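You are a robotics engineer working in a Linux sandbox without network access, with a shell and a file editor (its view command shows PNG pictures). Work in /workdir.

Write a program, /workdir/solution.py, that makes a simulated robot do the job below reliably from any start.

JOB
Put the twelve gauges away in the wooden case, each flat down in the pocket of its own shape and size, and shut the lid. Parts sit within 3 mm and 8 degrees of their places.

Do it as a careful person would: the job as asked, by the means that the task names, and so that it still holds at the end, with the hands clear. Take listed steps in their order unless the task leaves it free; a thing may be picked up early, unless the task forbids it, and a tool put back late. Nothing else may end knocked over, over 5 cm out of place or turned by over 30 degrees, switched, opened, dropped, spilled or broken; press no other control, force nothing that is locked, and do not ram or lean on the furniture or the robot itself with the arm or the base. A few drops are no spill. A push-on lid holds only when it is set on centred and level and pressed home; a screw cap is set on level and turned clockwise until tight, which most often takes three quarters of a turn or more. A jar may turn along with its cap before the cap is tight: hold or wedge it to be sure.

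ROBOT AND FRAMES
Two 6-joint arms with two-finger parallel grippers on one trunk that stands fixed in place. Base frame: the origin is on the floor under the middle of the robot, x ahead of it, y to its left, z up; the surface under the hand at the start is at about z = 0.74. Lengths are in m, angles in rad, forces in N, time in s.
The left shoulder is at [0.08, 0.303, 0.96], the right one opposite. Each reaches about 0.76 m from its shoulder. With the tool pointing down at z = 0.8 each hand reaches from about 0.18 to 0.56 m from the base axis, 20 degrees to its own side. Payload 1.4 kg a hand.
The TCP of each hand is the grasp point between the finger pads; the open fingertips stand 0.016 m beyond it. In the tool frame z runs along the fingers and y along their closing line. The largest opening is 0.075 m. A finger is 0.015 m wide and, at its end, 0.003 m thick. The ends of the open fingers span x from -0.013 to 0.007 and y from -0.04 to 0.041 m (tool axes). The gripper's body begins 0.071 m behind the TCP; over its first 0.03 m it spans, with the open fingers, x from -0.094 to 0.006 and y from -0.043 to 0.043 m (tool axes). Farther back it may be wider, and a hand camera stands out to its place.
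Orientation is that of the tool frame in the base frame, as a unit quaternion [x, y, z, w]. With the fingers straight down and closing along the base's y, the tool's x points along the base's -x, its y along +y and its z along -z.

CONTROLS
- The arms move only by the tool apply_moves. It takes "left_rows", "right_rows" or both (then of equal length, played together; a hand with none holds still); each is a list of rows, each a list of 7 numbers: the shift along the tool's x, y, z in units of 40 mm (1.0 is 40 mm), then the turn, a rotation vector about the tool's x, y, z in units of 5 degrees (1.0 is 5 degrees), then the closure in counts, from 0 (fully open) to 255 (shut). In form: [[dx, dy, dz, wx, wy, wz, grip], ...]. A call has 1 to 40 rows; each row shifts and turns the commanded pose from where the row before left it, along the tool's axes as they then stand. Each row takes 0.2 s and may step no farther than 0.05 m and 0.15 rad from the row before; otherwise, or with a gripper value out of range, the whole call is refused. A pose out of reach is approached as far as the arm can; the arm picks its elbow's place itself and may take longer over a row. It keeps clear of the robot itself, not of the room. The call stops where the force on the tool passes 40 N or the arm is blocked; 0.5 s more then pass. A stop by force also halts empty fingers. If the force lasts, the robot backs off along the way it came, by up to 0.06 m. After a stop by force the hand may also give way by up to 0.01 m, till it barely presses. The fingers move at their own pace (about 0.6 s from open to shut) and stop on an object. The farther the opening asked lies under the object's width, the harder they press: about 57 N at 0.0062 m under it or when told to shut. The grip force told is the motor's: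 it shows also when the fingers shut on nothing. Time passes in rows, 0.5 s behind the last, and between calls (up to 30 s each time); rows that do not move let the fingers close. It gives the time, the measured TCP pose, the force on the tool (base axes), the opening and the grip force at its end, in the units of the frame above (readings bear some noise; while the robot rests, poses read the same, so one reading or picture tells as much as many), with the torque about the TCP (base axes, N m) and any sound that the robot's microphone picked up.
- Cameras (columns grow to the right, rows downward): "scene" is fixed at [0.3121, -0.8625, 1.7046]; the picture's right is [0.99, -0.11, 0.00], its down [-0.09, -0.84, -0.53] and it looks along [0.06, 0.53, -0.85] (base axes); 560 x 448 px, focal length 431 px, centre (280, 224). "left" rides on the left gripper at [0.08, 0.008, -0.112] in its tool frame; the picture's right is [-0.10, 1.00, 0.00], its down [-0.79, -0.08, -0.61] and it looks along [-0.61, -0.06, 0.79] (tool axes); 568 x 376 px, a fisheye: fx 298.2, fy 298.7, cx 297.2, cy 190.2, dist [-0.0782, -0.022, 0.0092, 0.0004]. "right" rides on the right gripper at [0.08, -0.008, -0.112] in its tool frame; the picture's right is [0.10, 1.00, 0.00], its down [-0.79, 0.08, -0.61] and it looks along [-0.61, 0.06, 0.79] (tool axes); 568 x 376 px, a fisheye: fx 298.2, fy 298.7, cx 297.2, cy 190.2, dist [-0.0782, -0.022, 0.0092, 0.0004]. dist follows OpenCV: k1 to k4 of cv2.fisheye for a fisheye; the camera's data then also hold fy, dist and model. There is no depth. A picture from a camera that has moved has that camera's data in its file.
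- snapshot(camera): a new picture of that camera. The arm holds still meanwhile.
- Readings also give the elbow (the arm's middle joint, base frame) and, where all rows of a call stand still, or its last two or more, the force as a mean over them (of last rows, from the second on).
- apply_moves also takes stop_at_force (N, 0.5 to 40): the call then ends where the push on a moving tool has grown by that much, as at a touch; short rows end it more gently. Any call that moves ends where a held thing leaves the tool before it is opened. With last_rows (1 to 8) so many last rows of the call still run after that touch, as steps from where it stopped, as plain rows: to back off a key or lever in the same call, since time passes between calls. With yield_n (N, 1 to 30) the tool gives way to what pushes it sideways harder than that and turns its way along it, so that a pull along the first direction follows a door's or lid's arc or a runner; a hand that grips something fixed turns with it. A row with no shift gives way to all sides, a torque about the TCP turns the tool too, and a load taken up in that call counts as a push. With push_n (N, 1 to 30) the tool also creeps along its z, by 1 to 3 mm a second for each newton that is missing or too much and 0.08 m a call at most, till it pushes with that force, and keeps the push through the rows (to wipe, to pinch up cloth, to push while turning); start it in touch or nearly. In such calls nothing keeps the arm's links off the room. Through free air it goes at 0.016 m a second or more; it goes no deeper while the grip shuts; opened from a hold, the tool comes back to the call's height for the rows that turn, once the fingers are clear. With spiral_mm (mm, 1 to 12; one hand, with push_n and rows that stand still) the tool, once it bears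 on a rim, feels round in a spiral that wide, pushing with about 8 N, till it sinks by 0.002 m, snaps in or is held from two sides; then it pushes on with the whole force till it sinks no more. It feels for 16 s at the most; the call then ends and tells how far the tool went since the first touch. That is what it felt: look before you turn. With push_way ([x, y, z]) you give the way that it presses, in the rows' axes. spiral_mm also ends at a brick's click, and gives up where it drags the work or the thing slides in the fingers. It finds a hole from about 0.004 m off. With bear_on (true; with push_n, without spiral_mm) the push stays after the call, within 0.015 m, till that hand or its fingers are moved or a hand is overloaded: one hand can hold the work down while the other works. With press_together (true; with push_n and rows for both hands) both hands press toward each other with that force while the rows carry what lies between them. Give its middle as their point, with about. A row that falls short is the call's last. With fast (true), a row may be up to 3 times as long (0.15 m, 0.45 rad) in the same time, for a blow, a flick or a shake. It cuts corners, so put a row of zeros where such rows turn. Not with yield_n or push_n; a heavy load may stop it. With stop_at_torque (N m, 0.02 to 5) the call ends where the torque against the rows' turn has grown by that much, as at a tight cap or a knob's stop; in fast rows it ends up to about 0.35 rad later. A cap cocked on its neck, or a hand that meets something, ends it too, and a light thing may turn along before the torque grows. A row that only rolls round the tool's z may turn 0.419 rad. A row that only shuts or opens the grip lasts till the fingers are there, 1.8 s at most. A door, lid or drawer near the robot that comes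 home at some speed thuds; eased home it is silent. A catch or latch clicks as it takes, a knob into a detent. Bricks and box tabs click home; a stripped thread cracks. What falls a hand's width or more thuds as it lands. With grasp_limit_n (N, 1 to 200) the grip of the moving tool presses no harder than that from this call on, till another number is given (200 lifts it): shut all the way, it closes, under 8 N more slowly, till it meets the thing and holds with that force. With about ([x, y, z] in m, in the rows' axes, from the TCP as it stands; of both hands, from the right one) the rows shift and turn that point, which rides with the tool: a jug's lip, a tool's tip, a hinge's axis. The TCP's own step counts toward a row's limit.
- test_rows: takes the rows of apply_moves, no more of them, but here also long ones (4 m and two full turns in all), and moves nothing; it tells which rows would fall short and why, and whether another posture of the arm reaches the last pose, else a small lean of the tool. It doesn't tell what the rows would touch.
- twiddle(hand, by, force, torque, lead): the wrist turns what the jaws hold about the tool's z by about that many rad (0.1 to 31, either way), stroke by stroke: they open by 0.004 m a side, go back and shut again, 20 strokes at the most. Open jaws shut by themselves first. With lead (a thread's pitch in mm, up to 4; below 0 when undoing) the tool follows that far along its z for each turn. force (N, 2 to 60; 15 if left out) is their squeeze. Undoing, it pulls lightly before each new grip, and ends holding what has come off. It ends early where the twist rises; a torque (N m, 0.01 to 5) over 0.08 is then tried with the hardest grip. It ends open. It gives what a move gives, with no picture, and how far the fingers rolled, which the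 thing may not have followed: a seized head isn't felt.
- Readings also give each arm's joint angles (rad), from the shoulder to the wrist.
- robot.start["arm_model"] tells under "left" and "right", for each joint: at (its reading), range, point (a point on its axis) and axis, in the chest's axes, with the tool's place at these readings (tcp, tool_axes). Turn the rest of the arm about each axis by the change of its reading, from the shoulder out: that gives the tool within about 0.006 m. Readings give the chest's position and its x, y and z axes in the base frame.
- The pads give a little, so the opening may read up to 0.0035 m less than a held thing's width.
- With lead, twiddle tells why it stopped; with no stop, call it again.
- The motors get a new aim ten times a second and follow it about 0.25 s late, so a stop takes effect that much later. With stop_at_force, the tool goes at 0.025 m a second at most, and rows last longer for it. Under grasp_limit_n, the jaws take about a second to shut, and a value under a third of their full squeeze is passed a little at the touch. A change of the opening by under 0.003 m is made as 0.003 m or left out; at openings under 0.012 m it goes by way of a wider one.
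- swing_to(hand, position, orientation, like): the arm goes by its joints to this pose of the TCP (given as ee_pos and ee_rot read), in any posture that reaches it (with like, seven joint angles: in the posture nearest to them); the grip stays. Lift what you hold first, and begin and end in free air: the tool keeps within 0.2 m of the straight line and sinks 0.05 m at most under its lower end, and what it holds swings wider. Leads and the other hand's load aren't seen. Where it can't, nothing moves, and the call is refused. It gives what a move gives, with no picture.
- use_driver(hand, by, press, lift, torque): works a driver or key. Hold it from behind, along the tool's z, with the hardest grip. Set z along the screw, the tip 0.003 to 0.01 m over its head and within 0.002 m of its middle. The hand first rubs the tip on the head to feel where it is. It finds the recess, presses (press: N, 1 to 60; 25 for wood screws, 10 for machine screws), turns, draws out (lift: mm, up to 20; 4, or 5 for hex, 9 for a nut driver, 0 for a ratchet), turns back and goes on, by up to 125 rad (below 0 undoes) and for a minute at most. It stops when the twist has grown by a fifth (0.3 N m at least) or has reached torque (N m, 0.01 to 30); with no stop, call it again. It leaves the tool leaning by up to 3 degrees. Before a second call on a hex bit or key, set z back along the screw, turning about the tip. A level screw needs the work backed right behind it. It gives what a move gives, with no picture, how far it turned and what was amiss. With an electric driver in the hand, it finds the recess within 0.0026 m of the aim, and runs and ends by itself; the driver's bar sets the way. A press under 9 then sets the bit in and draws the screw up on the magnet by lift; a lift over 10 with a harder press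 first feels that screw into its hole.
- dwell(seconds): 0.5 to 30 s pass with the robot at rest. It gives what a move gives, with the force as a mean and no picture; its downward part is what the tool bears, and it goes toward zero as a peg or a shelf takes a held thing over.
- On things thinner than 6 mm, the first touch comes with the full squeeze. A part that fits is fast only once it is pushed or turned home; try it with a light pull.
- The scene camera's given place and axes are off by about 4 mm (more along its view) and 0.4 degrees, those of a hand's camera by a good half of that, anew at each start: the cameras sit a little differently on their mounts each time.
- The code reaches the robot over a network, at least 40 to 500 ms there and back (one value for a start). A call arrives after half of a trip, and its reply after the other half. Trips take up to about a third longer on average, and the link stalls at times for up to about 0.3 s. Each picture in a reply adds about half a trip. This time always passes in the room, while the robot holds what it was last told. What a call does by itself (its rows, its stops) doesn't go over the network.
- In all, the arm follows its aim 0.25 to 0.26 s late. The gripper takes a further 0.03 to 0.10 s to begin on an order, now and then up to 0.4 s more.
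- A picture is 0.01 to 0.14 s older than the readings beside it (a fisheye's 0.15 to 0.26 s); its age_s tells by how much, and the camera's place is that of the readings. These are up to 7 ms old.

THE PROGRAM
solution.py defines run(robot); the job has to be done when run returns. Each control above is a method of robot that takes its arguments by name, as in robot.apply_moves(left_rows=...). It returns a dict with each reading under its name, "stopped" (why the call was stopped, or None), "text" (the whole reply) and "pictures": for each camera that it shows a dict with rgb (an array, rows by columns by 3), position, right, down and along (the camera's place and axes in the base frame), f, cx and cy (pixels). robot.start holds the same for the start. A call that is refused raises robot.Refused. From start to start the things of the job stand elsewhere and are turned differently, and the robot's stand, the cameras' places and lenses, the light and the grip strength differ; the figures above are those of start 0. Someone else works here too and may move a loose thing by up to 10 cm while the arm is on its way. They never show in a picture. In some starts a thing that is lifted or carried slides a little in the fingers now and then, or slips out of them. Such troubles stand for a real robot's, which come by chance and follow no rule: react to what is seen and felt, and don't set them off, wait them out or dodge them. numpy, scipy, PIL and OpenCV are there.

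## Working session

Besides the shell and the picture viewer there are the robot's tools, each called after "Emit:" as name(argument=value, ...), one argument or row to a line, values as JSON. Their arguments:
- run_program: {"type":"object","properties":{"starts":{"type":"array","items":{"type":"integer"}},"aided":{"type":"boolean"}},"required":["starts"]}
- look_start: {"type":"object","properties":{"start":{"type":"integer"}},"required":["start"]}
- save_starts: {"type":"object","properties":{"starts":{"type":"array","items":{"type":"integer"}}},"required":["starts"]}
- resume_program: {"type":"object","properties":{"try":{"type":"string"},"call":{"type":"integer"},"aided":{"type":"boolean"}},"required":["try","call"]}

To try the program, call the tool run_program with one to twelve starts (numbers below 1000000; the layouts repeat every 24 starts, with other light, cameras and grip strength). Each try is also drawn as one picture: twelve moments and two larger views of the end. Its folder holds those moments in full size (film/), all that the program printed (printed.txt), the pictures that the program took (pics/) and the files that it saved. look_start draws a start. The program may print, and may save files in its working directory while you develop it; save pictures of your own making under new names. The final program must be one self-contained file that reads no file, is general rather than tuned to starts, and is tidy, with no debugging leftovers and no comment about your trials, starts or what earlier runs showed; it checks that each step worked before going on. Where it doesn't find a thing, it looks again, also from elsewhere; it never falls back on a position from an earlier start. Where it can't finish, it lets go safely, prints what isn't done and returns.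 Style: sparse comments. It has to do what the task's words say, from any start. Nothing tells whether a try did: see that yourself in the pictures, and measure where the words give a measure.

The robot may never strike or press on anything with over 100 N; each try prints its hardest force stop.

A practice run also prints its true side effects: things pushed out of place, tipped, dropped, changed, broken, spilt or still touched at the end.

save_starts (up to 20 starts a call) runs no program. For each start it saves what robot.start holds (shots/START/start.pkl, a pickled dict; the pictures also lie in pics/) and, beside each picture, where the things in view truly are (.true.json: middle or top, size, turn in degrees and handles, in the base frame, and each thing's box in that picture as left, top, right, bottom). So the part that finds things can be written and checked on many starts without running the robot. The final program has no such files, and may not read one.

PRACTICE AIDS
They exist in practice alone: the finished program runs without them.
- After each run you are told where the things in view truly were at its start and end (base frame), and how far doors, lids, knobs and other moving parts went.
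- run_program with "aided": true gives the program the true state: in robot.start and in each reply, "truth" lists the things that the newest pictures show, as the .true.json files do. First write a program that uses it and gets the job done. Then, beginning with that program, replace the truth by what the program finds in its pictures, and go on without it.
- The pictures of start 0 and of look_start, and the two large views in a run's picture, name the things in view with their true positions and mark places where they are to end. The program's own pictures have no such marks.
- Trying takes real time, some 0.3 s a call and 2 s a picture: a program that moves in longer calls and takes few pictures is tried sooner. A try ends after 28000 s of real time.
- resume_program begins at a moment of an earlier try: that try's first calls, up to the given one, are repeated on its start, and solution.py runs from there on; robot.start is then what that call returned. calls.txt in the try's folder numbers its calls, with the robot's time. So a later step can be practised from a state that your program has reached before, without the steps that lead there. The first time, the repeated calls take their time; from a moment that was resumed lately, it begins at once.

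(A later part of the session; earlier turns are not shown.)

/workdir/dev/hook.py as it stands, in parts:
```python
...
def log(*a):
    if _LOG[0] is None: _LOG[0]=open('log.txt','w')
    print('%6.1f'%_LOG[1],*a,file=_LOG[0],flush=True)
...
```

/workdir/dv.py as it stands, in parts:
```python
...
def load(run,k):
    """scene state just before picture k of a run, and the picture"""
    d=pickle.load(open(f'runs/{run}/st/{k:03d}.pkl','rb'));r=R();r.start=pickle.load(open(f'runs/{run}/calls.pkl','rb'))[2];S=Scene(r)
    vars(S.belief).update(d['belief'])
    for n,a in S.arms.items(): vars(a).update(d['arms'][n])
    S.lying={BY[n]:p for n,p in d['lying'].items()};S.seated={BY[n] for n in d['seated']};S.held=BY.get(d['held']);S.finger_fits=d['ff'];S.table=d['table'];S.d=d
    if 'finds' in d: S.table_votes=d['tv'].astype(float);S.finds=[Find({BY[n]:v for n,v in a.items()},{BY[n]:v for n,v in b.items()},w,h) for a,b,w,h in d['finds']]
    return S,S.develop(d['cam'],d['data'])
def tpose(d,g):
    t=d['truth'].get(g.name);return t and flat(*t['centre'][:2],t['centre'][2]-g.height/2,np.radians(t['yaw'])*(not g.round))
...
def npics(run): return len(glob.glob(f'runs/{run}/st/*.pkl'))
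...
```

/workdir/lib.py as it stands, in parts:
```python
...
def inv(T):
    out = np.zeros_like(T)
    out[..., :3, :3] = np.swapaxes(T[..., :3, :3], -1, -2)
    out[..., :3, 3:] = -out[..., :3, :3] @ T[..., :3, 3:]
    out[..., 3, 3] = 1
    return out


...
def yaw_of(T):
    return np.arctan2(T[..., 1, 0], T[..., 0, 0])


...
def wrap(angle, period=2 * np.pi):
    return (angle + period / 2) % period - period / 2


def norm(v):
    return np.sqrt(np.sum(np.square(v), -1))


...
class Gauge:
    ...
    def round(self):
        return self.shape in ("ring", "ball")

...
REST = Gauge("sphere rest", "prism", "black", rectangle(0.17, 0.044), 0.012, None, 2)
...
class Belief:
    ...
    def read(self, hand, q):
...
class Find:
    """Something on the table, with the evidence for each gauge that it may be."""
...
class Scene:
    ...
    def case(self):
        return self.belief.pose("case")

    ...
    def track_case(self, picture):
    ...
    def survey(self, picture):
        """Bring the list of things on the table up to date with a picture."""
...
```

View /workdir/v/m.png

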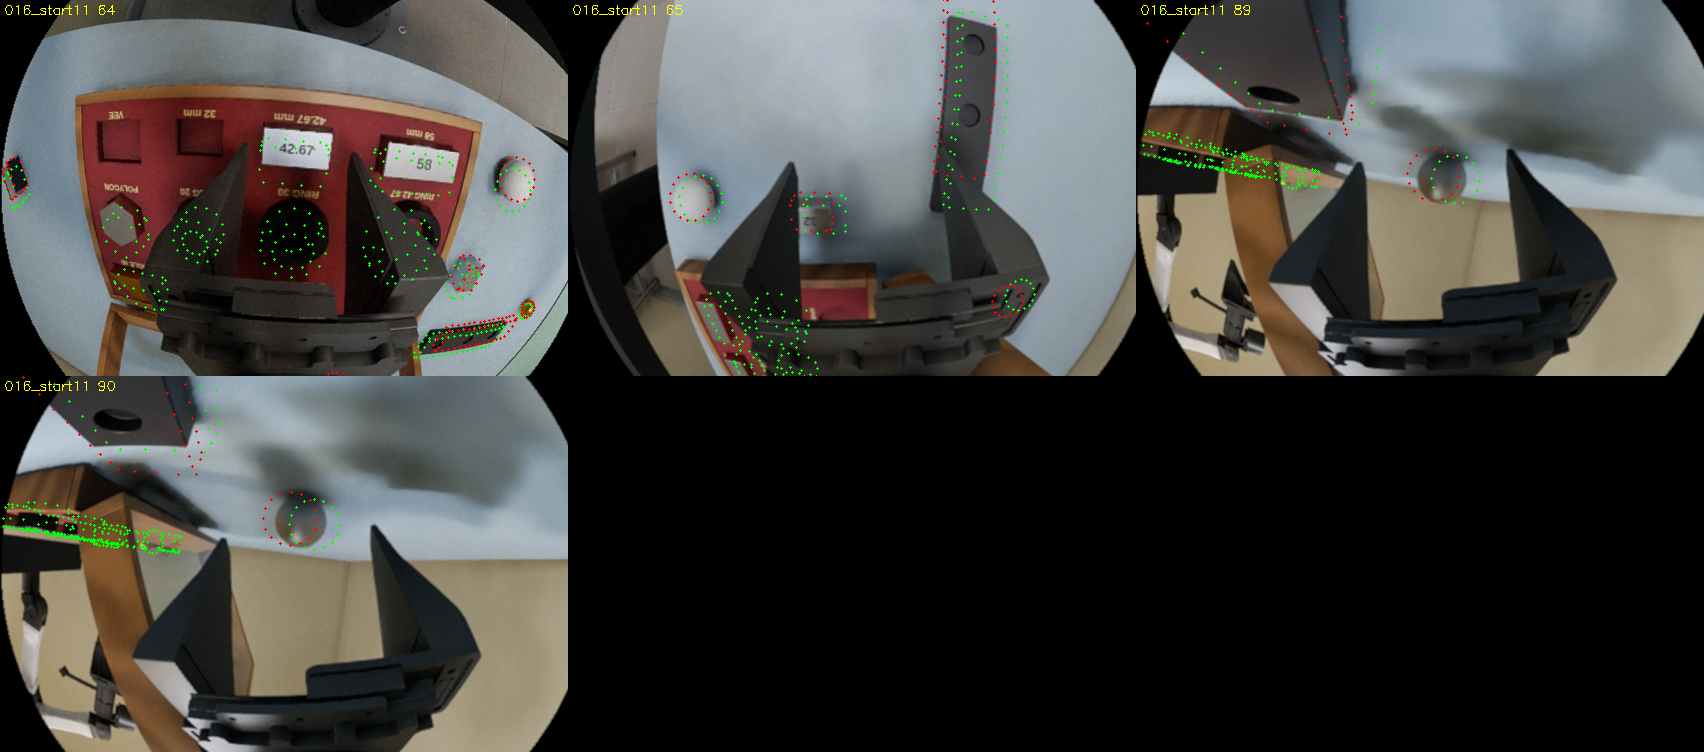

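```bash
cd /workdir && cat src/d_vision2.py; sed -n 1,400p src/h_case.py
```

```text
# ---------------------------------------------------------------- recognising gauges

BEARINGS, BORDER = 8, 200
FINISHES = ("black", "brass", "white", "steel")


def edge_maps(picture):
    """Strength of thin edges, evidence for an edge across each of some bearings, and the edges' own bearings."""
    smooth = cv2.GaussianBlur(picture.rgb, (0, 0), 0.8)
    vivid = 2.5 * smooth - 1.5 * smooth.mean(2, keepdims=True)
    gx, gy = cv2.Sobel(vivid, -1, 1, 0), cv2.Sobel(vivid, -1, 0, 1)
    xx, xy, yy = (np.einsum("ijc,ijc->ij", a, b) for a, b in ((gx, gx), (gx, gy), (gy, gy)))
    bearing = np.arctan2(2 * xy, xx - yy) / 2
    size = 0.15 * np.sqrt(np.hypot(xx - yy, 2 * xy))
    here, across = np.dstack(np.indices(size.shape, np.float32)[::-1]), np.dstack([np.cos(bearing), np.sin(bearing)])
    near, far = ([sample(size, here + s * across) for s in (d, -d)] for d in (1, 3))
    strength = (size - np.minimum(*far)) * (size >= np.maximum(*near)) / (3 + 0.05 * smooth.max(2))
    maps = [np.clip((strength - 0.45) / 0.7, 0, 1)
            * np.clip(2 - np.abs(wrap(bearing - k * np.pi / BEARINGS, np.pi)) / 0.28, 0, 1) for k in range(BEARINGS)]
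    return strength, np.array([np.minimum(3.3 * cv2.GaussianBlur(m, (0, 0), 1.1), 1) for m in maps]), bearing


def finish_maps(picture):
    """Evidence for each finish, from the colour beside that of the table nearby."""
    smooth = cv2.blur(picture.rgb, (3, 3))
    bare = is_table(smooth) & (cv2.dilate((picture.edges[0] > 0.9).astype(np.uint8), disc(5)) == 0)
    bare = bare.astype(np.float32)[..., None]
    nearby = (cv2.blur(smooth * bare, (61, 61)) + 0.01 * TABLE_COLOUR) / (cv2.blur(bare, (61, 61))[..., None] + 0.01)
    colour = smooth / nearby
    light, warm = colour.mean(2), (colour[..., 0] - colour[..., 2]) / (colour[..., 0] + 0.1)
    distinct = np.maximum(np.maximum(np.abs(light - 0.97) / 0.15, np.abs(warm) / 0.06) - 1, -0.5)
    return np.clip([np.minimum((0.52 - light) / 0.15, (0.4 - warm) / 0.1),
                    np.maximum((warm - 0.31) / 0.12, np.minimum((light - 1.3) / 0.1, 0)),
                    np.min([(light - 0.72) / 0.15, (warm - 0.05) / 0.05, (0.38 - warm) / 0.1], 0),
                    np.min([(light - 0.3) / 0.1, (0.36 - warm) / 0.08, distinct], 0)], -1, 1)


def felt_map(picture):
    """Evidence for bare felt; what is duller may be its reflection in a gauge."""
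    smooth = cv2.blur(picture.rgb, (3, 3))
    felt = is_felt(smooth)
    return felt * (0.3 + (smooth[..., 0] > 0.8 * np.median(np.r_[smooth[felt, 0], 0])))


def gauge_evidence(picture, mask, finishes):
    evidence = (np.concatenate([picture.edges[1] - 0.45, finishes]) * mask).astype(np.float32)
    return np.pad(evidence, ((0, 0), (BORDER, BORDER), (BORDER, BORDER)))


def silhouette(picture, gauge, pose):
    outline = cv2.convexHull(picture.pixels(carry(pose, gauge_hull(gauge))).round().astype(np.int32))
    return cv2.fillConvexPoly(np.zeros_like(picture.clear), outline, 1) > 0


@dataclass
class Match:
    gauge: Gauge
    pose: np.ndarray
    score: float
    share: float


def match_gauge(picture, evidence, gauge, pose, reach):
    """The best place for a gauge, as it is turned, within `reach` pixels of a pose."""
    stride = 1 + (reach > 6) + (reach > 40)
    windows = np.lib.stride_tricks.sliding_window_view(evidence, (2 * reach + 1,) * 2, (1, 2))[..., ::stride, ::stride]
    middle, T = gauge.middle(pose), inv(picture.pose) @ pose
    centre, edges = picture.pixels(middle[None])[0], gauge_edges(gauge, inv(T)[:3, 3])
    tails, heads = picture.project(carry(T, edges[:, :3] + np.multiply.outer([-1, 1], edges[:, 3:6])))
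    bearings = np.round(np.arctan2(*(heads - tails).T * [[1], [-1]]) * BEARINGS / np.pi).astype(int) % BEARINGS
    lengths = edges[:, 9] * norm(heads - tails) * norm(T[:3, 3]) / picture.focal[0]
    rim, pixels = np.flatnonzero(edges[:, 9] == 1), (heads + tails) / 2
    inward = 0.82 if gauge.bore else np.resize([0.8, 0.45], len(rim))[:, None]
    pixels = np.vstack([pixels, centre + inward * (pixels[rim] - centre)])
    layers = np.r_[bearings, np.full(len(rim), BEARINGS + FINISHES.index(gauge.finish))]
    u, v = np.clip(np.round(pixels).astype(int) + BORDER - reach, 0, np.array(windows.shape[2:0:-1]) - 1).T
    scores = np.einsum("n,nij->ji", np.r_[lengths, 0.3 * lengths[rim]].astype(np.float32), windows[layers, v, u])
    found = picture.ground(centre + stride * np.array(np.unravel_index(scores.argmax(), scores.shape)) - reach, middle[2])
    return Match(gauge, shift(*(found - middle)[:2], 0) @ pose, scores.max(), scores.max() / lengths.sum())


def match_upright(picture, evidence, gauge, pose, turns, reach):
    best = max((match_gauge(picture, evidence, gauge, pose @ rot(2, turn), reach) for turn in turns), key=by_score)
    if reach > 6 and best.score > 0:
        return match_upright(picture, evidence, gauge, best.pose, [0] if gauge.round else [-0.06, 0, 0.06], 3)
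    return best


def attitudes(gauge, leaning):
    """Ways in which a dropped gauge may lie, with its lowest point at height zero."""
    faces = [np.eye(4), rot(1, -np.pi / 2), rot(0, np.pi / 2), rot(0, np.pi), rot(0, -np.pi / 2)]
    count = 5 if gauge.turns == 1 else {"ball": 1, "vee": 4}.get(gauge.shape, 2)
    periods = [2 * np.pi / gauge.turns] + [np.pi * (1 + (count > 2))] * 4
    poses = np.vstack([rot(2, np.arange(0, period, 0.17)) @ face for face, period in zip(faces[:count], periods)])
    if leaning and count > 1:
        heading, lean, yaw = RANDOM.uniform((0, 0.15, 0), (2 * np.pi, 0.8, 2 * np.pi), (40 + 240 // gauge.turns, 3)).T
        poses = np.vstack([poses, rot(2, heading) @ rot(0, lean) @ rot(2, yaw)])
    return up(-carry(poses, gauge_hull(gauge))[..., 2].min(1)) @ poses


def edge_directions(picture, pixels):
    """The main directions, on the table, of the edges through some pixels."""
    bearing = picture.edges[2][pixels[:, 1], pixels[:, 0]]
    along = picture.ground(pixels + np.c_[-np.sin(bearing), np.cos(bearing)], TABLE) - picture.ground(pixels, TABLE)
    angles = np.radians(np.arange(180))
    votes = np.exp(-(wrap(np.arctan2(along[:, 1], along[:, 0]) - angles[:, None], np.pi) / 0.1) ** 2).sum(1)
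    peaks = votes * (votes >= np.roll(votes, 1)) * (votes > np.roll(votes, -1))
    return angles[np.argsort(-peaks)[:3]]


def likely_yaws(gauge, directions):
    yaws = [0.0] if gauge.round else []
    for yaw in [] if gauge.round else np.add.outer(directions, np.arange(4) * np.pi / 2).ravel():
        if np.all(np.abs(wrap(yaw - np.array(yaws), 2 * np.pi / gauge.turns)) > 0.06):
            yaws.append(yaw)
    return yaws


def on_rest(rest, point):
    return np.all(np.abs(carry(inv(rest), point[None])[0, :2]) < REST.outline[2])


def recognise(picture, evidence, busy, wanted):
    """For each thing that stands out from the table, the gauges it may be, best first."""
    count, labels = cv2.connectedComponents(cv2.dilate(busy, disc(3)))
    rows, columns = np.nonzero(busy)
    matches = []
    for label in range(1, count):
        pixels = np.c_[columns, rows][labels[rows, columns] == label]
        centre, size, _ = cv2.minAreaRect(pixels)
        spot = picture.ground(np.array(centre), TABLE + 0.014) - [0, 0, 0.014]
        sight = picture.pose[:3, 3] - spot
        scale = picture.focal[0] / norm(sight)
        if min(size) < 0.008 * scale or not 0.018 < max(size) / scale < 0.33 or sight[2] < 0.35 * norm(sight):
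            continue
        reach = int(min(max(0.02 * scale, max(size) / 2 - 0.012 * scale, 7), 130))
        directions = edge_directions(picture, pixels)
        matches += [match_upright(picture, evidence, gauge, shift(*spot), likely_yaws(gauge, directions), reach)
                    for gauge in wanted if gauge is not REST or max(size) > 0.06 * scale]
    things, shapes = [], []
    for match in sorted(matches, key=by_score, reverse=True):
        if match.share < 0.1:
            continue
        shape = silhouette(picture, match.gauge, match.pose)
        rivals = [thing for thing, other in zip(things, shapes) if np.sum(shape & other) > 0.3 * np.sum(shape)]
        if match.gauge.shape == "ball" and match.share > 0.4 and any(thing[0].gauge is REST for thing in rivals):
            middle = match.gauge.middle(match.pose)[None]
            spot = picture.ground(picture.pixels(middle)[0], middle[0, 2] + 0.01) - [0, 0, match.gauge.radius]
            if any(on_rest(thing[0].pose, spot) for thing in rivals if thing[0].gauge is REST):
                match = match_upright(picture, evidence, match.gauge, shift(*spot), [0], 3)
            rivals = [thing for thing in rivals if thing[0].gauge is not REST]
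        if rivals and norm((rivals[0][0].pose - match.pose)[:2, 3]) < 0.02:
            rivals[0].append(match)
        elif not rivals and match.share > 0.25:
            things.append([match])
            shapes.append(shape)
    return things
# ---------------------------------------------------------------- the lid

LID_STAYS, LID_FALLS = np.radians([45, 27])


def lid_holds():
    """Tool poses on the lid, a row for each place and closing line: pinching the tab or the frame, or pressing."""
    angles = np.radians(np.arange(-180, 180, 5))
    rails = [(x, -0.197) for x in (-0.15, -0.09, 0.09, 0.15)] + [(x, -0.15) for x in (-0.153, 0.153)]
    holds = [(flat(0, y, z, s * np.pi / 2), 0.05) for y, z in ((-0.2235, 0.014), (-0.229, 0.0165)) for s in (1, -1)]
    holds += [(shift(x, y, 0.02) @ rot(0, s * np.pi / 2), 0.04) for x, y in rails for s in (1, -1)]
    holds += [(flat(x, -0.195, 0.058, yaw), 0.0) for x in (-0.14, 0, 0.14) for yaw in np.arange(8) * np.pi / 4]
    frames, widths = (np.array(column) for column in zip(*holds))
    slanted = np.where(np.abs(angles) < 0.9, 1 + angles ** 2, np.inf)
    return frames[:, None] @ aim(0, angles), widths, np.where(widths[:, None] > 0, 2.0 * (frames[:, 1, 3:] < -0.225), slanted)


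class Lid:
    def __init__(self, hands):
        self.hands, self.scene, self.belief = hands, hands.scene, hands.belief
        self.sure = True

    def plan(self, arm, angles, may_fall):
        """The hold that takes the lid farthest through the angles: its merit, its width and its poses on the lid."""
        holds, widths, extra = lid_holds()
        layers, moves = [], np.arange(-2, 3)
        for angle in angles:
            tools = self.scene.case @ lid_frame(angle) @ holds
            costs = extra + pose_costs(arm, tools, tools @ up(-0.03), self.scene.solids(lid_angle=angle),
                                       WIDE * np.c_[widths > 0])
            if angles[-1] > angles[0] or angle < LID_STAYS:
                costs[widths == 0] += 20 if may_fall else np.inf
            if layers:
                costs += np.min([np.roll(layers[-1], move, 1) + 0.3 * move ** 2 for move in moves], 0)
            layers.append(costs)
        counts = np.arange(len(angles))[:, None, None]
        merits = 20 * np.abs(angles[counts] - angles[0]) - np.array(layers) / (counts + 1)
        merits += RANDOM.uniform(0, 0 if self.sure else 3, (len(widths), 1))
        merits[0] = merits[(angles > LID_FALLS * may_fall) & (angles < LID_STAYS)] = -np.inf
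        last, hold, spin = np.unravel_index(merits.argmax(), merits.shape)
        spins = [spin]
        for layer in layers[:last][::-1]:
            before = (spins[0] + moves) % layer.shape[1]
            spins.insert(0, before[np.argmin(layer[hold, before] + 0.3 * moves ** 2)])
        return merits.max(), arm, widths[hold], holds[hold, spins]

    def measure(self, doubt):
        self.belief.loosen("case", on_table(0.004, 0.02))
        seen = False
        for camera in ("scene", self.hands.arm.name):
            seen |= self.scene.track_lid(self.scene.look(camera), 0.05 if seen else doubt)
        return seen

    def angle_at(self, tool, hold):
        """The lid's angle, going by the place of the tool that has hold of it."""
        reached, shut = (carry(T, PINCH[None])[0] for T in (inv(self.scene.case @ lid_frame(0)) @ tool, hold))
        return np.angle(complex(*shut[1:]) / complex(*reached[1:]))

    def lead(self, arm, holds, end):
        case = self.scene.case
        path = arm.solve(case @ lid_frame(np.linspace(self.scene.lid_angle, end, len(holds))) @ holds)
        if end == 0 and len(path) > 5:
            arm.follow(path[1:-4], 0.25)
            path = path[-5:]
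        arm.follow(path[1:], 0.25 if end else 0.07)
        for _ in range(1 + (end > 0)):
            arm.settle()
            further = np.clip(end - self.angle_at(arm.pose, holds[-1]), -0.12, 0.12)
            log('  short', np.degrees(further), arm.opening)
            further = further if end else min(further - 0.025, 0)
            if abs(further) > 0.02:
                arm.follow([arm.solve(case @ lid_frame(further) @ inv(case @ lid_frame(0)) @ arm.aimed)], 0.06)

    def stroke(self, arm, width, angles, holds):
        scene = self.scene
        log('== lid', arm.name, np.degrees(angles[[0, -1]]), width, carry(holds[0], PINCH[None])[0] * 1e3)

        def first():
            return self.belief.pose("lid") @ holds[0]

        arm.asked_opening = WIDE * (width > 0)
        self.hands.go(arm, first() @ up(-0.04))
        picture = scene.look(arm.name)
        if not scene.track_lid(picture, 0.03 if self.sure else 0.8):
            scene.track_lid(picture, 2.0)
        if abs(scene.lid_angle - angles[0]) > 0.08:
            return
        self.sure = False
        try:
            self.hands.close_in(arm, first, -first()[:3, 2], scene.track_lid, GRASP_TOLERANCE * [1, 2, 1.3, 3, 2, 2])
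            arm.jaws(0)
            if abs(arm.opening - width) > 0.006:
                raise Trouble("the grip has missed the lid")
            self.lead(arm, holds if width else up(-0.01) @ holds, angles[-1])
            self.sure = abs(arm.opening - width) < 0.006
        finally:
            arm.hold_here()
            arm.jaws(WIDE * (width > 0))
            reached = min(self.angle_at(arm.pose, holds[-1]), LID_OPEN)
            self.belief.value["lid"] = lid_frame(reached * (reached > LID_FALLS))
            arm.slide(arm.pose @ up(-0.04), 0.2)
            self.sure &= self.measure(0.1 if self.sure else 2.0) or self.measure(2.0)

    def swing(self, target, tolerance, may_fall=False):
        """Take the lid as near to an angle as the hands can; if it may fall, leave the last bit to its weight."""
        for _ in range(5):
            start = np.clip(self.scene.lid_angle, 0, LID_OPEN)
            if abs(start - target) < tolerance:
                return
            angles = np.linspace(start, target, int(abs(target - start) / 0.09) + 2)
            plans = [self.plan(arm, angles, may_fall) for arm in self.hands.arms]
            merit, arm, width, holds = max(plans, key=lambda plan: plan[0])
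            if merit == -np.inf:
                return
            self.stroke(arm, width, angles[:len(holds)], holds)


# ---------------------------------------------------------------- sliding the case

GYRATION = 0.13
CASE_WEIGHT, CASE_BALANCE = 13.0, (0.0, 0.02)
GRIP_LEVER = 0.04
WRIST_SPRING = 220.0


def displacement(a, b):
    return np.hypot(norm((a - b)[..., :2, 3]), GYRATION * wrap(yaw_of(a) - yaw_of(b)))


def halfway(a, b, share):
    return flat(*(a + share * (b - a))[:3, 3], yaw_of(a) + share * wrap(yaw_of(b) - yaw_of(a)))


def gap_to_case(cases, thing, pose):
    rim = carry(pose, loop(thing.outline, 0.01, 0.03)[:, :3])
    return Solid(np.eye(4), CASE_BOX).distance(carry(inv(cases), rim)).min(-1)


def dragged(case, goal, centre, handle):
    """Poses, a centimetre apart, through which a handle takes the case with no more twist than a grip bears."""
    lever = handle - centre
    twisting = np.array([lever[1], -lever[0], GYRATION])
    limit, twisting = GRIP_LEVER / norm(twisting), unit(twisting)
    poses = [case @ shift(*centre)]
    for _ in range(18):
        wanted = unit(to_vector(inv(poses[-1]) @ goal @ shift(*centre))[[0, 1, 5]] * [1, 1, GYRATION])
        twist = wanted @ twisting
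        borne = np.clip(twist, -limit, limit)
        x, y, turn = 0.01 * (borne * twisting + np.sqrt(1 - borne ** 2) * unit(wanted - twist * twisting))
        poses.append(poses[-1] @ flat(x, y, 0, turn / GYRATION))
    return np.array(poses) @ shift(*-centre)


class Slider:
    """Slides the open case, pinched between its outside and the wall of an empty pocket."""

    def __init__(self, hands):
        self.hands, self.scene, self.belief = hands, hands.scene, hands.belief
        self.failures = 0

    def handles(self):
        """The frame of each pinch, its width and its risk."""
        for gauge in self.scene.unseated:
            outline = pocket_outline(gauge)
            for corner, normal, length in zip(outline, normals_of(outline), norm(np.roll(outline, -1, 0) - outline)):
                width = np.abs(normal) @ CASE_BOX[1][:2] - normal @ corner
                if np.abs(normal).max() > 0.999 and normal[1] < 0.5 and width < 0.035:
                    middle = gauge.pocket + normal * (normal @ (corner - gauge.pocket) + width / 2)
                    yield flat(*middle, 0, np.arctan2(-normal[0], normal[1])), width, 2.0 * (length < 0.03)

    def fits(self, poses):
        """Whether the case may stand at these poses."""
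        fine = inset(self.scene.table, carry(poses, corners(*CASE_BOX))).min(-1) > -0.03
        for gauge, pose in self.scene.lying.items():
            fine &= gap_to_case(poses, gauge, pose) > min(0.01, gap_to_case(self.scene.case, gauge, pose))
        return fine

    def posture(self, frame, width, poses):
        """The cost, the arm and the tool's pose on the case that suit a stroke best."""
        yaw, tilt = grid([0, np.pi], np.arange(-4, 8) * 0.11)
        holds = frame @ aim(yaw, tilt)
        holds = up(-0.0105 - carry(holds, FINGERTIP)[..., 2].min(1)) @ holds
        costs = (tilt / 0.5) ** 2 + RANDOM.uniform(0, 3 * self.failures, (2, 1))
        for pose in poses[[0, len(poses) // 2, -1]]:
            solids = [Solid(up(-0.02) @ pose, CASE_BOX), *self.scene.solids(case=pose)[1:]]
            costs += [pose_costs(arm, pose @ holds, up(0.03) @ pose @ holds, solids, width + 0.016) / 3
                      for arm in self.hands.arms]
        side, index = np.unravel_index(costs.argmin(), costs.shape)
        return costs.min(), self.hands.arms[side], holds[index]

    def loads(self, handle):
        """How much of the weight the hand takes, how much is left on the table, and where that bears."""
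        seated = list(self.scene.seated)
        lift = min(2 + 0.4 * sum(gauge.weight for gauge in seated), 8)
        weights = np.array([CASE_WEIGHT, -lift] + [gauge.weight for gauge in seated])
        places = raised([CASE_BALANCE, handle[:2, 3]] + [gauge.pocket for gauge in seated], 0)
        return lift, weights.sum(), weights @ places / weights.sum()

    def plan(self, goal):
        scene, options = self.scene, []
        for frame, width, risk in self.handles():
            poses = dragged(scene.case, goal, self.loads(frame)[2], frame[:3, 3])
            gains = displacement(scene.case, goal) - displacement(poses, goal) - 0.002 * np.arange(len(poses))
            gains[1:] *= np.cumprod(self.fits(poses[1:]))
            for last in range(gains.argmax(), 0, -3):
                cost, arm, hold = self.posture(frame, width, poses[:last + 1])
                if cost < np.inf:
                    options.append((gains[last] * np.exp(-0.1 * (cost + risk)), arm, hold, width, poses[1:last + 1]))
        if not options:
            raise Trouble("the case cannot be slid any nearer to its goal")
        return max(options, key=lambda option: option[0])[1:]

    def drag(self, arm, tools, lift, weight):
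        """Lead the tool through poses, pulling harder for as long as it lags."""
        force, width = 0.8 * weight * unit((tools[0] - arm.pose)[:3, 3] * [1, 1, 0]), arm.opening
        index = stops = 0
        for _ in range(len(tools) + 10):
            arm.exert(force + lift * UP)
            try:
                arm.follow([arm.solve(tools[index])], 0.1)
            except Trouble:
                stops += 1
            lag = (tools[index] - arm.pose)[:3, 3] * [1, 1, 0]
            log('  drag', index, force, (tools[index] - arm.pose)[:3, 3] * 1e3, to_vector(inv(tools[index]) @ arm.pose)[3:] * 1e3, arm.opening)
            if stops > 3 or abs(arm.opening - width) > 0.004 or index == len(tools) - 1 and norm(lag) < 0.007:
                return
            force += WRIST_SPRING * lag * min(1, 0.012 / norm(lag))
            force *= min(1, 26 / norm(force))
            index = min(index + (norm(lag) < 0.02), len(tools) - 1)

    def stroke(self, goal):
        scene, hands = self.scene, self.hands
        arm, hold, width, path = self.plan(goal)
        path = inv(scene.case) @ path
        log('== slide', arm.name, carry(hold, PINCH[None])[0] * 1e3, '%.0f' % np.degrees(lean_of(hold)), len(path), 'expect', to_vector(path[-1])[[0, 1, 5]] * 1e3, 'goal', to_vector(inv(scene.case) @ goal)[[0, 1, 5]] * 1e3)
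        self.failures += 1
        arm.asked_opening = width + 0.016
        hands.go(arm, up(0.035) @ scene.case @ hold)
        scene.look(arm.name)
        hands.close_in(arm, lambda: scene.case @ hold, UP, lambda picture: None)
        arm.jaws(0)
        if abs(arm.opening - width) > 0.004:
            raise Trouble("the grip has missed the case")
        start, hold = scene.case, inv(scene.case) @ arm.pose
        try:
            self.drag(arm, start @ path @ hold, *self.loads(hold)[:2])
        finally:
            arm.exert()
            arm.hold_here()
            turned = rot(2, yaw_of(arm.pose @ inv(hold)))
            self.belief.value["case"] = shift(*(arm.pose - turned @ hold)[:2, 3], RIM) @ turned
            self.belief.loosen("case", on_table(0.01, 0.08))
            arm.jaws(width + 0.014)
            arm.slide(up(0.035) @ arm.pose, 0.2)
            for camera in ("scene", arm.name):
                scene.look(camera)
        log('  moved', to_vector(inv(start) @ scene.case)[[0, 1, 5]] * 1e3)
        if displacement(scene.case, goal) > displacement(start, goal) - 0.002:
            raise Trouble("the case has not come any nearer to its goal")
        self.failures = 0
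```

```bash
cd /workdir && cat dv.py t47.py; grep -n "REST" src/a_geometry.py src/b_kinematics.py; sed -n 95,160p src/b_kinematics.py
```

```text
import os;os.environ['OPENBLAS_NUM_THREADS']='1'
from lib import *;from mont import mont
import pickle,glob,sys,time
cv2.setNumThreads(1);np.set_printoptions(linewidth=200,suppress=True,precision=1)
BY={g.name:g for g in GAUGES}
try: BY[REST.name]=REST
except NameError: pass
class R: pass
def load(run,k):
    """scene state just before picture k of a run, and the picture"""
    d=pickle.load(open(f'runs/{run}/st/{k:03d}.pkl','rb'));r=R();r.start=pickle.load(open(f'runs/{run}/calls.pkl','rb'))[2];S=Scene(r)
    vars(S.belief).update(d['belief'])
    for n,a in S.arms.items(): vars(a).update(d['arms'][n])
    S.lying={BY[n]:p for n,p in d['lying'].items()};S.seated={BY[n] for n in d['seated']};S.held=BY.get(d['held']);S.finger_fits=d['ff'];S.table=d['table'];S.d=d
    if 'finds' in d: S.table_votes=d['tv'].astype(float);S.finds=[Find({BY[n]:v for n,v in a.items()},{BY[n]:v for n,v in b.items()},w,h) for a,b,w,h in d['finds']]
    return S,S.develop(d['cam'],d['data'])
def tpose(d,g):
    t=d['truth'].get(g.name);return t and flat(*t['centre'][:2],t['centre'][2]-g.height/2,np.radians(t['yaw'])*(not g.round))
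def crop(p,P,g,half=70,z=4,draw=True,gamma=.6):
    c=p.pixels((P@up(g.height/2))[None,:3,3])[0];M=np.array([[z,0,z*(half-c[0])],[0,z,z*(half-c[1])]])
    im=cv2.warpAffine((255*(p.rgb.clip(0,255)/255)**gamma).astype(np.uint8),M,(int(2*half*z),)*2,flags=cv2.INTER_CUBIC)[...,::-1].copy()
    if draw:
        for q in p.pixels(carry(P,gauge_edges(g,(inv(P)@p.pose)[:3,3])[:,:3])): cv2.circle(im,np.round(M@[*q,1]).astype(int),1,(0,255,0),-1)
    return im
def npics(run): return len(glob.glob(f'runs/{run}/st/*.pkl'))
if __name__=='__main__':
    ims=[]
    for a in sys.argv[1:]:
        if '_' in a: run=a;continue
        S,p=load(run,int(a));im=p.rgb.clip(0,255).astype(np.uint8)[...,::-1].copy();cv2.putText(im,run+' '+a,(4,14),0,.45,(0,255,255));ims.append(im)
    mont(ims,min(3,len(ims)),'v/m.png')
"""t47.py run k.. : nearest obstacles of the arm at a picture (actual and aimed)"""
from dv import *
I=lambda v:np.round(np.array(v)*1e3).astype(int)
for a in sys.argv[1:]:
    if '_' in a: run=a;continue
    S,p=load(run,int(a));S.track_case(p);arm=S.arms[S.d['cam']];oth=[x for x in S.arms.values() if x is not arm][0]
    for nm,q in (('is ',arm.q),('aim',arm.q+arm.wanted-arm.reading)):
        c,r=arm_balls(arm.side,q,arm.opening);o=[]
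        for n,s in zip(['plate','mast','lbase','rbase','case','lid','tab','walls'],TRUNK+S.solids()[:4]):
            d=s.distance(c)-r;o.append((d.min(),n,d.argmin()))
        d=norm(c[10:,None]-c[None,:6])-r[:6]-r[10:,None];i,j=np.unravel_index(d.argmin(),d.shape);o.append((d.min(),'own%d'%j,i+10))
        c2,r2=arm_balls(oth.side,oth.q,oth.opening);d=norm(c[:,None]-c2)-r2-r[:,None];i,j=np.unravel_index(d.argmin(),d.shape);o.append((d.min(),'other%d'%j,i))
        print(run,a,nm,I(q),'; '.join('%s ball %d %s gap %.0f'%(n,i,I(c[i]),d*1e3) for d,n,i in sorted(o)[:3]))
src/a_geometry.py:202:REST = Gauge("sphere rest", "prism", "black", rectangle(0.17, 0.044), 0.012, None, 2)

@dataclass
class Solid:
    """A box, or the upright cylinder inside it."""
    frame: np.ndarray
    box: tuple
    round: bool = False

    def distance(self, points):
        low, high = np.array(self.box)
        local = np.abs(carry(inv(self.frame), points.reshape(-1, 3)) - (low + high) / 2).T
        if self.round:
            local[0], local[1] = np.hypot(local[0], local[1]), -1
        gap = local - (high - low)[:, None] / 2
        outside = np.sqrt(np.sum(np.maximum(gap, 0) ** 2, 0))
        return (outside + np.minimum(gap.max(0), 0)).reshape(points.shape[:-1])

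    def corners(self):
        return carry(self.frame, corners(*self.box))


@dataclass
class Walls:
    outline: np.ndarray

    def distance(self, points):
        return inset(self.outline, points)


def case_solids(case, lid_angle):
    lid = case @ lid_frame(lid_angle)
    return [Solid(case, CASE_BOX), Solid(lid, LID_BOX), Solid(lid, TAB_BOX)]


TRUNK = [Solid(np.eye(4), box) for box in TRUNK_BOXES]


class Space:
    """What one arm has to keep clear of."""

    def __init__(self, arm, solids, opening, load=None, other_q=None):
        self.side, self.error, self.solids, self.opening, self.load = arm.side, arm.usual_error, solids, opening, load
        self.other_arm = arm_balls(-arm.side, PARKED[-arm.side] if other_q is None else other_q, WIDE)

    def gaps(self, q):
        """Distances of the arm from the table and from everything else."""
        centres, radii = arm_balls(self.side, q, self.opening, self.load)
        others, sizes = self.other_arm
        squares = np.sum(centres ** 2, -1)[..., None] + np.sum(others ** 2, -1) - 2 * centres @ others.T
        nearest = np.min([solid.distance(centres) for solid in self.solids]
                         + [(np.sqrt(np.abs(squares)) - sizes).min(2) - 0.025], 0)
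        # The robot guards its own body by the joints' readings, not by their true angles.
        as_read = arm_balls(self.side, q - self.error, self.opening, self.load)[0]
        nearest[:, 3:] = np.min([nearest[:, 3:], TRUNK[0].distance(as_read[:, 3:]) - 0.005]
                                + [solid.distance(centres[:, 3:]) for solid in TRUNK], 0)
        own = norm(centres[:, 10:, None] - centres[:, None, :6]) - radii[:6]
        nearest[:, 10:] = np.minimum(nearest[:, 10:], own.min(2) + 0.012)
        return (centres[..., 2] - radii).min(1) - TABLE, (nearest - radii).min(1)

    def clearance(self, q):
        return np.minimum(*self.gaps(q))

    def headroom(self, q):
        """Clearance for travel, which keeps well above whatever lies on the table."""
        table, rest = self.gaps(q)
        return np.minimum(0.38 * table, rest)
```

```bash
cd /workdir && cat > t48.py <<'E'
"""error of the believed rest over each run"""
import pickle,glob,sys,numpy as np
for run in sorted(glob.glob('runs/%s*'%sys.argv[1])):
    out=[];last=None;T=None
    for f in sorted(glob.glob(run+'/st/*.pkl')):
        d=pickle.load(open(f,'rb'));t=d['truth'].get('sphere rest');P=d['lying'].get('sphere rest')
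        if t is None: continue
        T=t
        if P is None: e=None
        else:
            y=np.radians(t['yaw']);v=P[:2,3]-t['centre'][:2];e=np.array([v@[np.cos(y),np.sin(y)],v@[-np.sin(y),np.cos(y)]])*1e3
        if (e is None)!=(last is None) or e is not None and np.abs(e-last).max()>7:
            out.append('%d:%s'%(int(f[-7:-4])-1,None if e is None else e.round().astype(int).tolist()));last=e
    print(run[5:],T and (np.round(T['centre'][:2],2),round(T['yaw'])),' '.join(out))
E
python3 t48.py 016; python3 t48.py 015
```

```text
016_start1 (array([0.64, 0.29]), -76) 3:[0, -2]
016_start11 (array([0.53, 0.22]), -90) 3:[1, -8] 34:[-27, -12] 66:[33, -9]
016_start15 (array([0.58, 0.17]), -90) 6:[-1, 2] 28:[-13, 0] 44:[-22, 4] 104:[-31, 10]
016_start17 (array([0.58, 0.22]), -90) 3:[2, -7] 19:[-11, 2] 29:[-44, -9] 53:[7, -3] 68:[-1, -3]
016_start23 (array([0.54, 0.21]), -106) 3:[-2, -3] 7:[-15, -2] 101:[-19, -12]
016_start4 (array([0.58, 0.32]), -90) 3:[-1, 6] 131:[27, 5]
016_start43 (array([0.58, 0.02]), -90) 7:[2, -7] 18:[-13, -12]
016_start45 (array([0.58, 0.27]), -90) 3:[2, -1] 18:[10, 1]
016_start6 (array([0.48, 0.37]), -90) 3:[-2, -4] 8:[-4, -15] 71:[-8, -25] 89:[32, -16] 96:[-23, -21]
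016_start9 (array([0.43, 0.22]), -90) 3:[-2, -2] 20:[-11, -4]
015_start0 (array([ 0.63, -0.18]), -148) 4:[0, -1] 9:[7, -6]
015_start14 (array([0.43, 0.27]), -90) 3:[0, 3] 118:[-12, 8] 137:[13, 5]
015_start19 (array([0.58, 0.02]), -90) 4:[4, -5] 20:[-7, -13] 56:[2, -5] 217:[22, -8]
015_start2 (array([0.48, 0.22]), -90) 3:[-2, -1] 21:[-13, 0] 101:[-14, -7] 152:[-7, -6]
015_start21 (array([0.58, 0.27]), -90) 3:[0, 4] 25:[8, 4]
015_start22 (array([0.48, 0.22]), -90) 3:[2, 2] 122:[14, 2]
015_start3 (array([0.48, 0.27]), -90) 3:[4, -8] 31:[57, -7] 121:[-1, -6]
015_start5 (array([0.64, 0.24]), -82) 3:[-3, -1] 24:[4, 2] 96:[4, 10] 158:[15, 6]
```

```bash
cd /workdir && cat > t49.py <<'E'
from dv import *
import lib
rows=[]
orig=Find.add
def add(self,matches,weight):
    if matches[0].gauge is REST: cur.append((matches[0],weight))
    return orig(self,matches,weight)
Find.add=add
for run in sys.argv[1:]:
    L=open(f'runs/{run}/log.txt').read()
    for k in range(1,npics(run)):
        a,b=(pickle.load(open(f'runs/{run}/st/{j:03d}.pkl','rb')) for j in (k,k+1))
        w=lambda d:sum(f[2] for f in d['finds'] if 'sphere rest' in f[0])
        if k<4 or w(b)==w(a): continue
        S,p=load(run,k);S.track_case(p);cur=[];S.survey(p)
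        for m,wt in cur:
            T=tpose(b,REST);e=(inv(T)@m.pose)
            print(run,k,a['cam'],'share %.2f w %.2f dist %.2f'%(m.share,wt,norm((p.pose-m.pose)[:3,3])),(e[:2,3]*1e3).round(),'%.0f'%np.degrees(wrap(yaw_of(e),np.pi)),'case',((S.case[:2,3]-b['truth']['gauge case']['centre'][:2])*1e3).round())
print(b['truth']['sphere rest'])
E
python3 t49.py 016_start11 016_start6 016_start17 2>&1 | tail -50
```

```text
016_start11 4 scene share 0.35 w 0.15 dist 0.94 [ 2. -9.] -2 case [-12.   1.]
016_start11 5 left share 0.39 w 0.03 dist 0.52 [-2. -9.] 0 case [-12.   0.]
016_start11 34 left share 0.36 w 0.58 dist 0.17 [-27. -12.] 0 case [-11.   0.]
016_start11 41 left share 0.39 w 0.18 dist 0.27 [41. -8.] 1 case [-11.   2.]
016_start11 47 left share 0.51 w 0.17 dist 0.34 [-13.  -4.] 0 case [-12.   2.]
016_start11 66 left share 0.27 w 0.33 dist 0.23 [33. -9.] -1 case [-12.   1.]
016_start11 82 left share 0.45 w 0.16 dist 0.25 [ -7. -14.] -1 case [-13.   2.]
016_start11 91 left share 0.33 w 0.02 dist 0.36 [ -7. -11.] -1 case [-13.   2.]
016_start6 4 scene share 0.67 w 0.35 dist 1.19 [-0. -2.] -1 case [-4.  0.]
016_start6 6 left share 0.73 w 0.38 dist 0.57 [-4. -5.] -1 case [-6.  4.]
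016_start6 7 left share 0.36 w 0.35 dist 0.30 [-4. -8.] -1 case [-8.  3.]
016_start6 71 left share 0.49 w 0.39 dist 0.33 [ -8. -25.] -2 case [-11.   6.]
016_start6 83 left share 0.31 w 0.09 dist 0.23 [ 26. -13.] 0 case [-11.   6.]
016_start6 89 left share 0.29 w 0.30 dist 0.22 [ 32. -16.] 2 case [-11.   6.]
016_start6 96 left share 0.54 w 0.57 dist 0.25 [-23. -21.] 0 case [-11.   6.]
016_start6 102 left share 0.29 w 0.03 dist 0.29 [ -3. -13.] 1 case [-11.   7.]
016_start17 4 scene share 0.62 w 0.22 dist 1.28 [ 2. -7.] 0 case [-6. -1.]
016_start17 5 left share 0.33 w 0.15 dist 0.44 [ 3. -5.] -1 case [-5. -1.]
016_start17 6 left share 0.34 w 0.02 dist 0.50 [ 7. -6.] -1 case [-5. -1.]
016_start17 19 right share 0.47 w 0.11 dist 0.36 [-11.   2.] -0 case [-7. -1.]
016_start17 29 left share 0.28 w 0.46 dist 0.18 [-44.  -9.] -2 case [-8. -1.]
016_start17 32 left share 0.36 w 0.07 dist 0.29 [36. -7.] -6 case [-8. -2.]
016_start17 53 right share 0.59 w 0.48 dist 0.36 [ 7. -3.] 0 case [-8. -4.]
016_start17 68 right share 0.67 w 0.50 dist 0.29 [-1. -3.] 0 case [-8. -3.]
016_start17 73 right share 0.61 w 0.36 dist 0.30 [ 1. -1.] 0 case [-8. -3.]
{'name': 'sphere rest', 'centre': [0.58, 0.216, 0.746], 'size': [0.17, 0.044, 0.012], 'yaw': -90.0, 'tilt': 0, 'foot_top_z': [0.74, 0.752]}
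```

```bash
cd /workdir && python3 t47.py 016_start11 64 65 66; cat t42.py; python3 t42.py 016_start11 660 692 left; sed -n 1,94p src/b_kinematics.py
```

```text
016_start11 64 is  [ 598  690 1584 1116 -128  471] rbase ball 0 [ 145 -242 1060] gap 10; case ball 19 [291 -61 820] gap 44; lid ball 8 [443 -39 964] gap 49
016_start11 64 aim [ 599  697 1579 1119 -132  470] rbase ball 0 [ 145 -242 1060] gap 9; case ball 30 [ 296 -114  819] gap 44; lid ball 8 [444 -38 962] gap 48
016_start11 65 is  [-523  857 1263 1213 -295  855] lid ball 8 [506  43 972] gap -14; lbase ball 0 [ 162  241 1045] gap 7; tab ball 8 [506  43 972] gap 64
016_start11 65 aim [-598  933 1281 1052 -167  927] lid ball 28 [484  55 837] gap -14; lbase ball 0 [ 163  230 1037] gap 6; case ball 34 [393  97 802] gap 35
016_start11 66 is  [-647  799 1445 1030 -160  881] lbase ball 0 [ 150  232 1051] gap 6; lid ball 27 [450  79 861] gap 24; case ball 21 [439 111 809] gap 49
016_start11 66 aim [-646  789 1463 1023 -162  880] lbase ball 0 [ 150  232 1052] gap 6; lid ball 27 [448  81 861] gap 26; case ball 23 [439 100 822] gap 51
"""t42.py run t0 t1 hand : command vs measured per call"""
from t32 import *
def track(run,h):
    cmd=None;prev=None
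    for n,(k,kw,r) in enumerate(calls(run)):
        if h+'_ee_pos' not in r: continue
        M=shift(*r[h+'_ee_pos']);M[:3,:3]=Rotation.from_quat(r[h+'_ee_rot']).as_matrix();C=[]
        if k=='swing_to' and kw['hand']==h:
            cmd=shift(*kw['position']);cmd[:3,:3]=Rotation.from_quat(kw['orientation']).as_matrix()
        for row in kw.get(h+'_rows',[]): cmd=cmd@from_vector(np.array(row[:6])*ROW_UNITS);C.append(cmd)
        yield n,k,kw,r,M,C,prev
        if r.get('stopped'): cmd=M
        prev=M
if __name__=='__main__':
    run,a,b,h=sys.argv[1:5];I=lambda v:np.round(v).astype(int)
    for n,k,kw,r,M,C,P in track(run,h):
        if C and float(a)<=r['t']<=float(b):
            e=to_vector(inv(M)@C[-1])
            print(n,r['t'],len(C),'moved',I((M-P)[:3,3]*1e3),'lag %.0fmm %.0fmrad'%(norm(e[:3])*1e3,norm(e[3:])*1e3),'F',I(r[h+'_force']),r[h+'_opening'],(r['stopped'] or '')[8:17],I([norm((c-P)[:3,3])*1e3 for c in C]) if len(sys.argv)>5 else '')
265 677.9 38 moved [ 176 -199 -183] lag 79mm 197mrad F [-10  20  12] 0.0749  
269 682.9 2 moved [0 1 1] lag 10mm 24mrad F [-2  2  2] 0.0749  
270 685.3 7 moved [ 0  0 36] lag 15mm 41mrad F [ 2 -1 -3] 0.0749  
271 690.0 18 moved [-37 -64 -71] lag 8mm 28mrad F [ 6 -3 -1] 0.0749  
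# ---------------------------------------------------------------- kinematics

SIDES = {"left": 1, "right": -1}
UPPER_ARM, FOREARM, ELBOW_BEND, WRIST = 0.264, 0.25224, 0.24018, 0.0739
WRIST_TO_TCP = np.array([0.044, 0.0, 0.1664])
JOINT_LOW = np.array([-1.7, -0.8, 0.52, -1.47, -1.42, -1.99])
JOINT_HIGH = np.array([1.7, 1.95, 2.75, 1.47, 1.42, 1.99])
JOINT_SLACK = np.array([0.2, 0.05, 0.08, 0.035, 0.07, 0.035])
JOINT_STOPS = np.array([[-2.0, -1.2, 0.26, -1.53, -1.53, -2.053], [2.0, 2.05, 2.9, 1.53, 1.53, 2.053]])
PARKED = {side: np.array([0.35 * side, -0.35, 1.95, 1.25, 0.0, 0.0]) for side in SIDES.values()}
WIDE = 0.075
PINCH = np.array([-0.001, 0.0, 0.008])
FINGERTIP = np.array([[-0.011, 0.0, 0.015], [0.006, 0.0, 0.015]])


def shoulder(side):
    return np.array([0.06, 0.3 * side, 0.96])


def links(side, q):
    """Frames of the upper arm, forearm, wrist and tool."""
    upper = flat(*shoulder(side), q[..., 0]) @ shift(0.02, 0, 0) @ rot(1, q[..., 1])
    fore = upper @ up(UPPER_ARM) @ rot(1, q[..., 2] - ELBOW_BEND)
    wrist = fore @ up(FOREARM) @ rot(1, q[..., 3] + ELBOW_BEND)
    tool = wrist @ up(WRIST) @ rot(0, q[..., 4]) @ rot(2, q[..., 5]) @ shift(*WRIST_TO_TCP)
    return upper, fore, wrist, tool


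def forward(side, q):
    return links(side, np.asarray(q))[3]


def inverse(side, T):
    """Joint angles for tool poses; a pose out of reach gives an elbow beyond its limit."""
    w = T[..., :3, 3] - T[..., :3, :3] @ WRIST_TO_TCP - shoulder(side)
    swing = np.arctan2(w[..., 1], w[..., 0])
    R = rot(2, -swing) @ T
    pitch = np.arctan2(R[..., 0, 2], R[..., 2, 2]) % (2 * np.pi)
    out = norm(w[..., :2]) - 0.02 - WRIST * np.sin(pitch)
    rise = w[..., 2] - WRIST * np.cos(pitch)
    cosine = (out ** 2 + rise ** 2 - UPPER_ARM ** 2 - FOREARM ** 2) / (2 * UPPER_ARM * FOREARM)
    bend = np.arccos(np.clip(cosine, -1, 1))
    lift = np.arctan2(out, rise) - np.arctan2(FOREARM * np.sin(bend), UPPER_ARM + FOREARM * np.cos(bend))
    elbow = bend + ELBOW_BEND
    return np.stack([swing, lift, elbow, pitch - lift - elbow, -np.arcsin(np.clip(R[..., 1, 2], -1, 1)),
                     np.arctan2(R[..., 1, 0], R[..., 1, 1])], -1)


def aim(yaw, tilt, bank=0.0):
    """Tool pose about its pinch point: fingers down, then tilted toward `yaw` and banked sideways."""
    return rot(2, yaw) @ rot(0, bank) @ rot(1, np.pi - np.asarray(tilt)) @ shift(*-PINCH)


def grid(*axes):
    return [a.ravel() for a in np.meshgrid(*axes, indexing="ij")]


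# ---------------------------------------------------------------- clearance

LINK_BALLS = (
    np.array([[0, 0, 0.13, 0.045], [0, 0, 0.2, 0.047], [0, 0, 0.264, 0.055]]),
    np.array([[-0.05, 0, 0.05, 0.05], [-0.036, 0, 0.105, 0.043], [-0.024, 0, 0.155, 0.042],
              [-0.012, 0, 0.205, 0.044]]),
    np.array([[0, 0, 0, 0.046], [-0.07, 0, 0.072, 0.049], [0, 0, 0.06, 0.04]]),
)
HAND_BALLS = np.array([
    [-0.044, 0, -0.125, 0.038], [-0.074, 0.026, -0.082, 0.029], [-0.074, -0.026, -0.082, 0.029],
    [-0.014, 0.026, -0.082, 0.029], [-0.014, -0.026, -0.082, 0.029], [0.008, 0, -0.122, 0.014],
    [0.032, 0, -0.121, 0.014], [0.056, 0, -0.12, 0.014], [0.086, 0, -0.12, 0.021]])
# x, distance from the pad, z, radius
FINGER_BALLS = np.array([
    [0.002, 0.001, 0.0125, 0.0035], [0.003, 0.002, 0.0, 0.0035], [-0.01, 0.002, 0.0, 0.0035],
    [0.002, 0.004, -0.015, 0.006], [-0.02, 0.004, -0.015, 0.006], [-0.001, 0.008, -0.032, 0.01],
    [-0.03, 0.006, -0.032, 0.01], [-0.005, 0.012, -0.055, 0.017], [-0.031, 0.012, -0.057, 0.016],
    [-0.057, 0.011, -0.059, 0.016], [-0.083, 0.01, -0.062, 0.016]])
TRUNK_BOXES = (((-0.08, -0.435, 0.785), (0.168, 0.435, 0.848)), ((-0.08, -0.04, 0.8), (0.01, 0.04, 1.8)),
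               ((0.01, 0.25, 0.8), (0.125, 0.35, 1.01)), ((0.01, -0.35, 0.8), (0.125, -0.25, 1.01)))


def arm_balls(side, q, opening, load=None):
    """Centres and radii of balls that cover the arm and what it holds."""
    fingers = [(FINGER_BALLS + [0, opening / 2, 0, 0]) * [1, s, 1, 1] for s in (1, -1)]
    groups = LINK_BALLS + (np.vstack([HAND_BALLS, *fingers] + ([] if load is None else [load])),)
    centres = [carry(frame, group[:, :3]) for frame, group in zip(links(side, q), groups)]
    return np.concatenate(centres, -2), np.concatenate([group[:, 3] for group in groups])


def load_balls(gauge, in_hand):
    if gauge.shape == "ball":
        return np.c_[carry(in_hand, np.array([[0, 0, gauge.radius]])), gauge.radius]
    outline = gauge.outline[::3] if gauge.round else gauge.outline
    points = np.c_[outline - 0.006 * unit(outline), np.full(len(outline), 0.008)]
    return np.c_[carry(in_hand, points), np.full(len(points), 0.008)]
```

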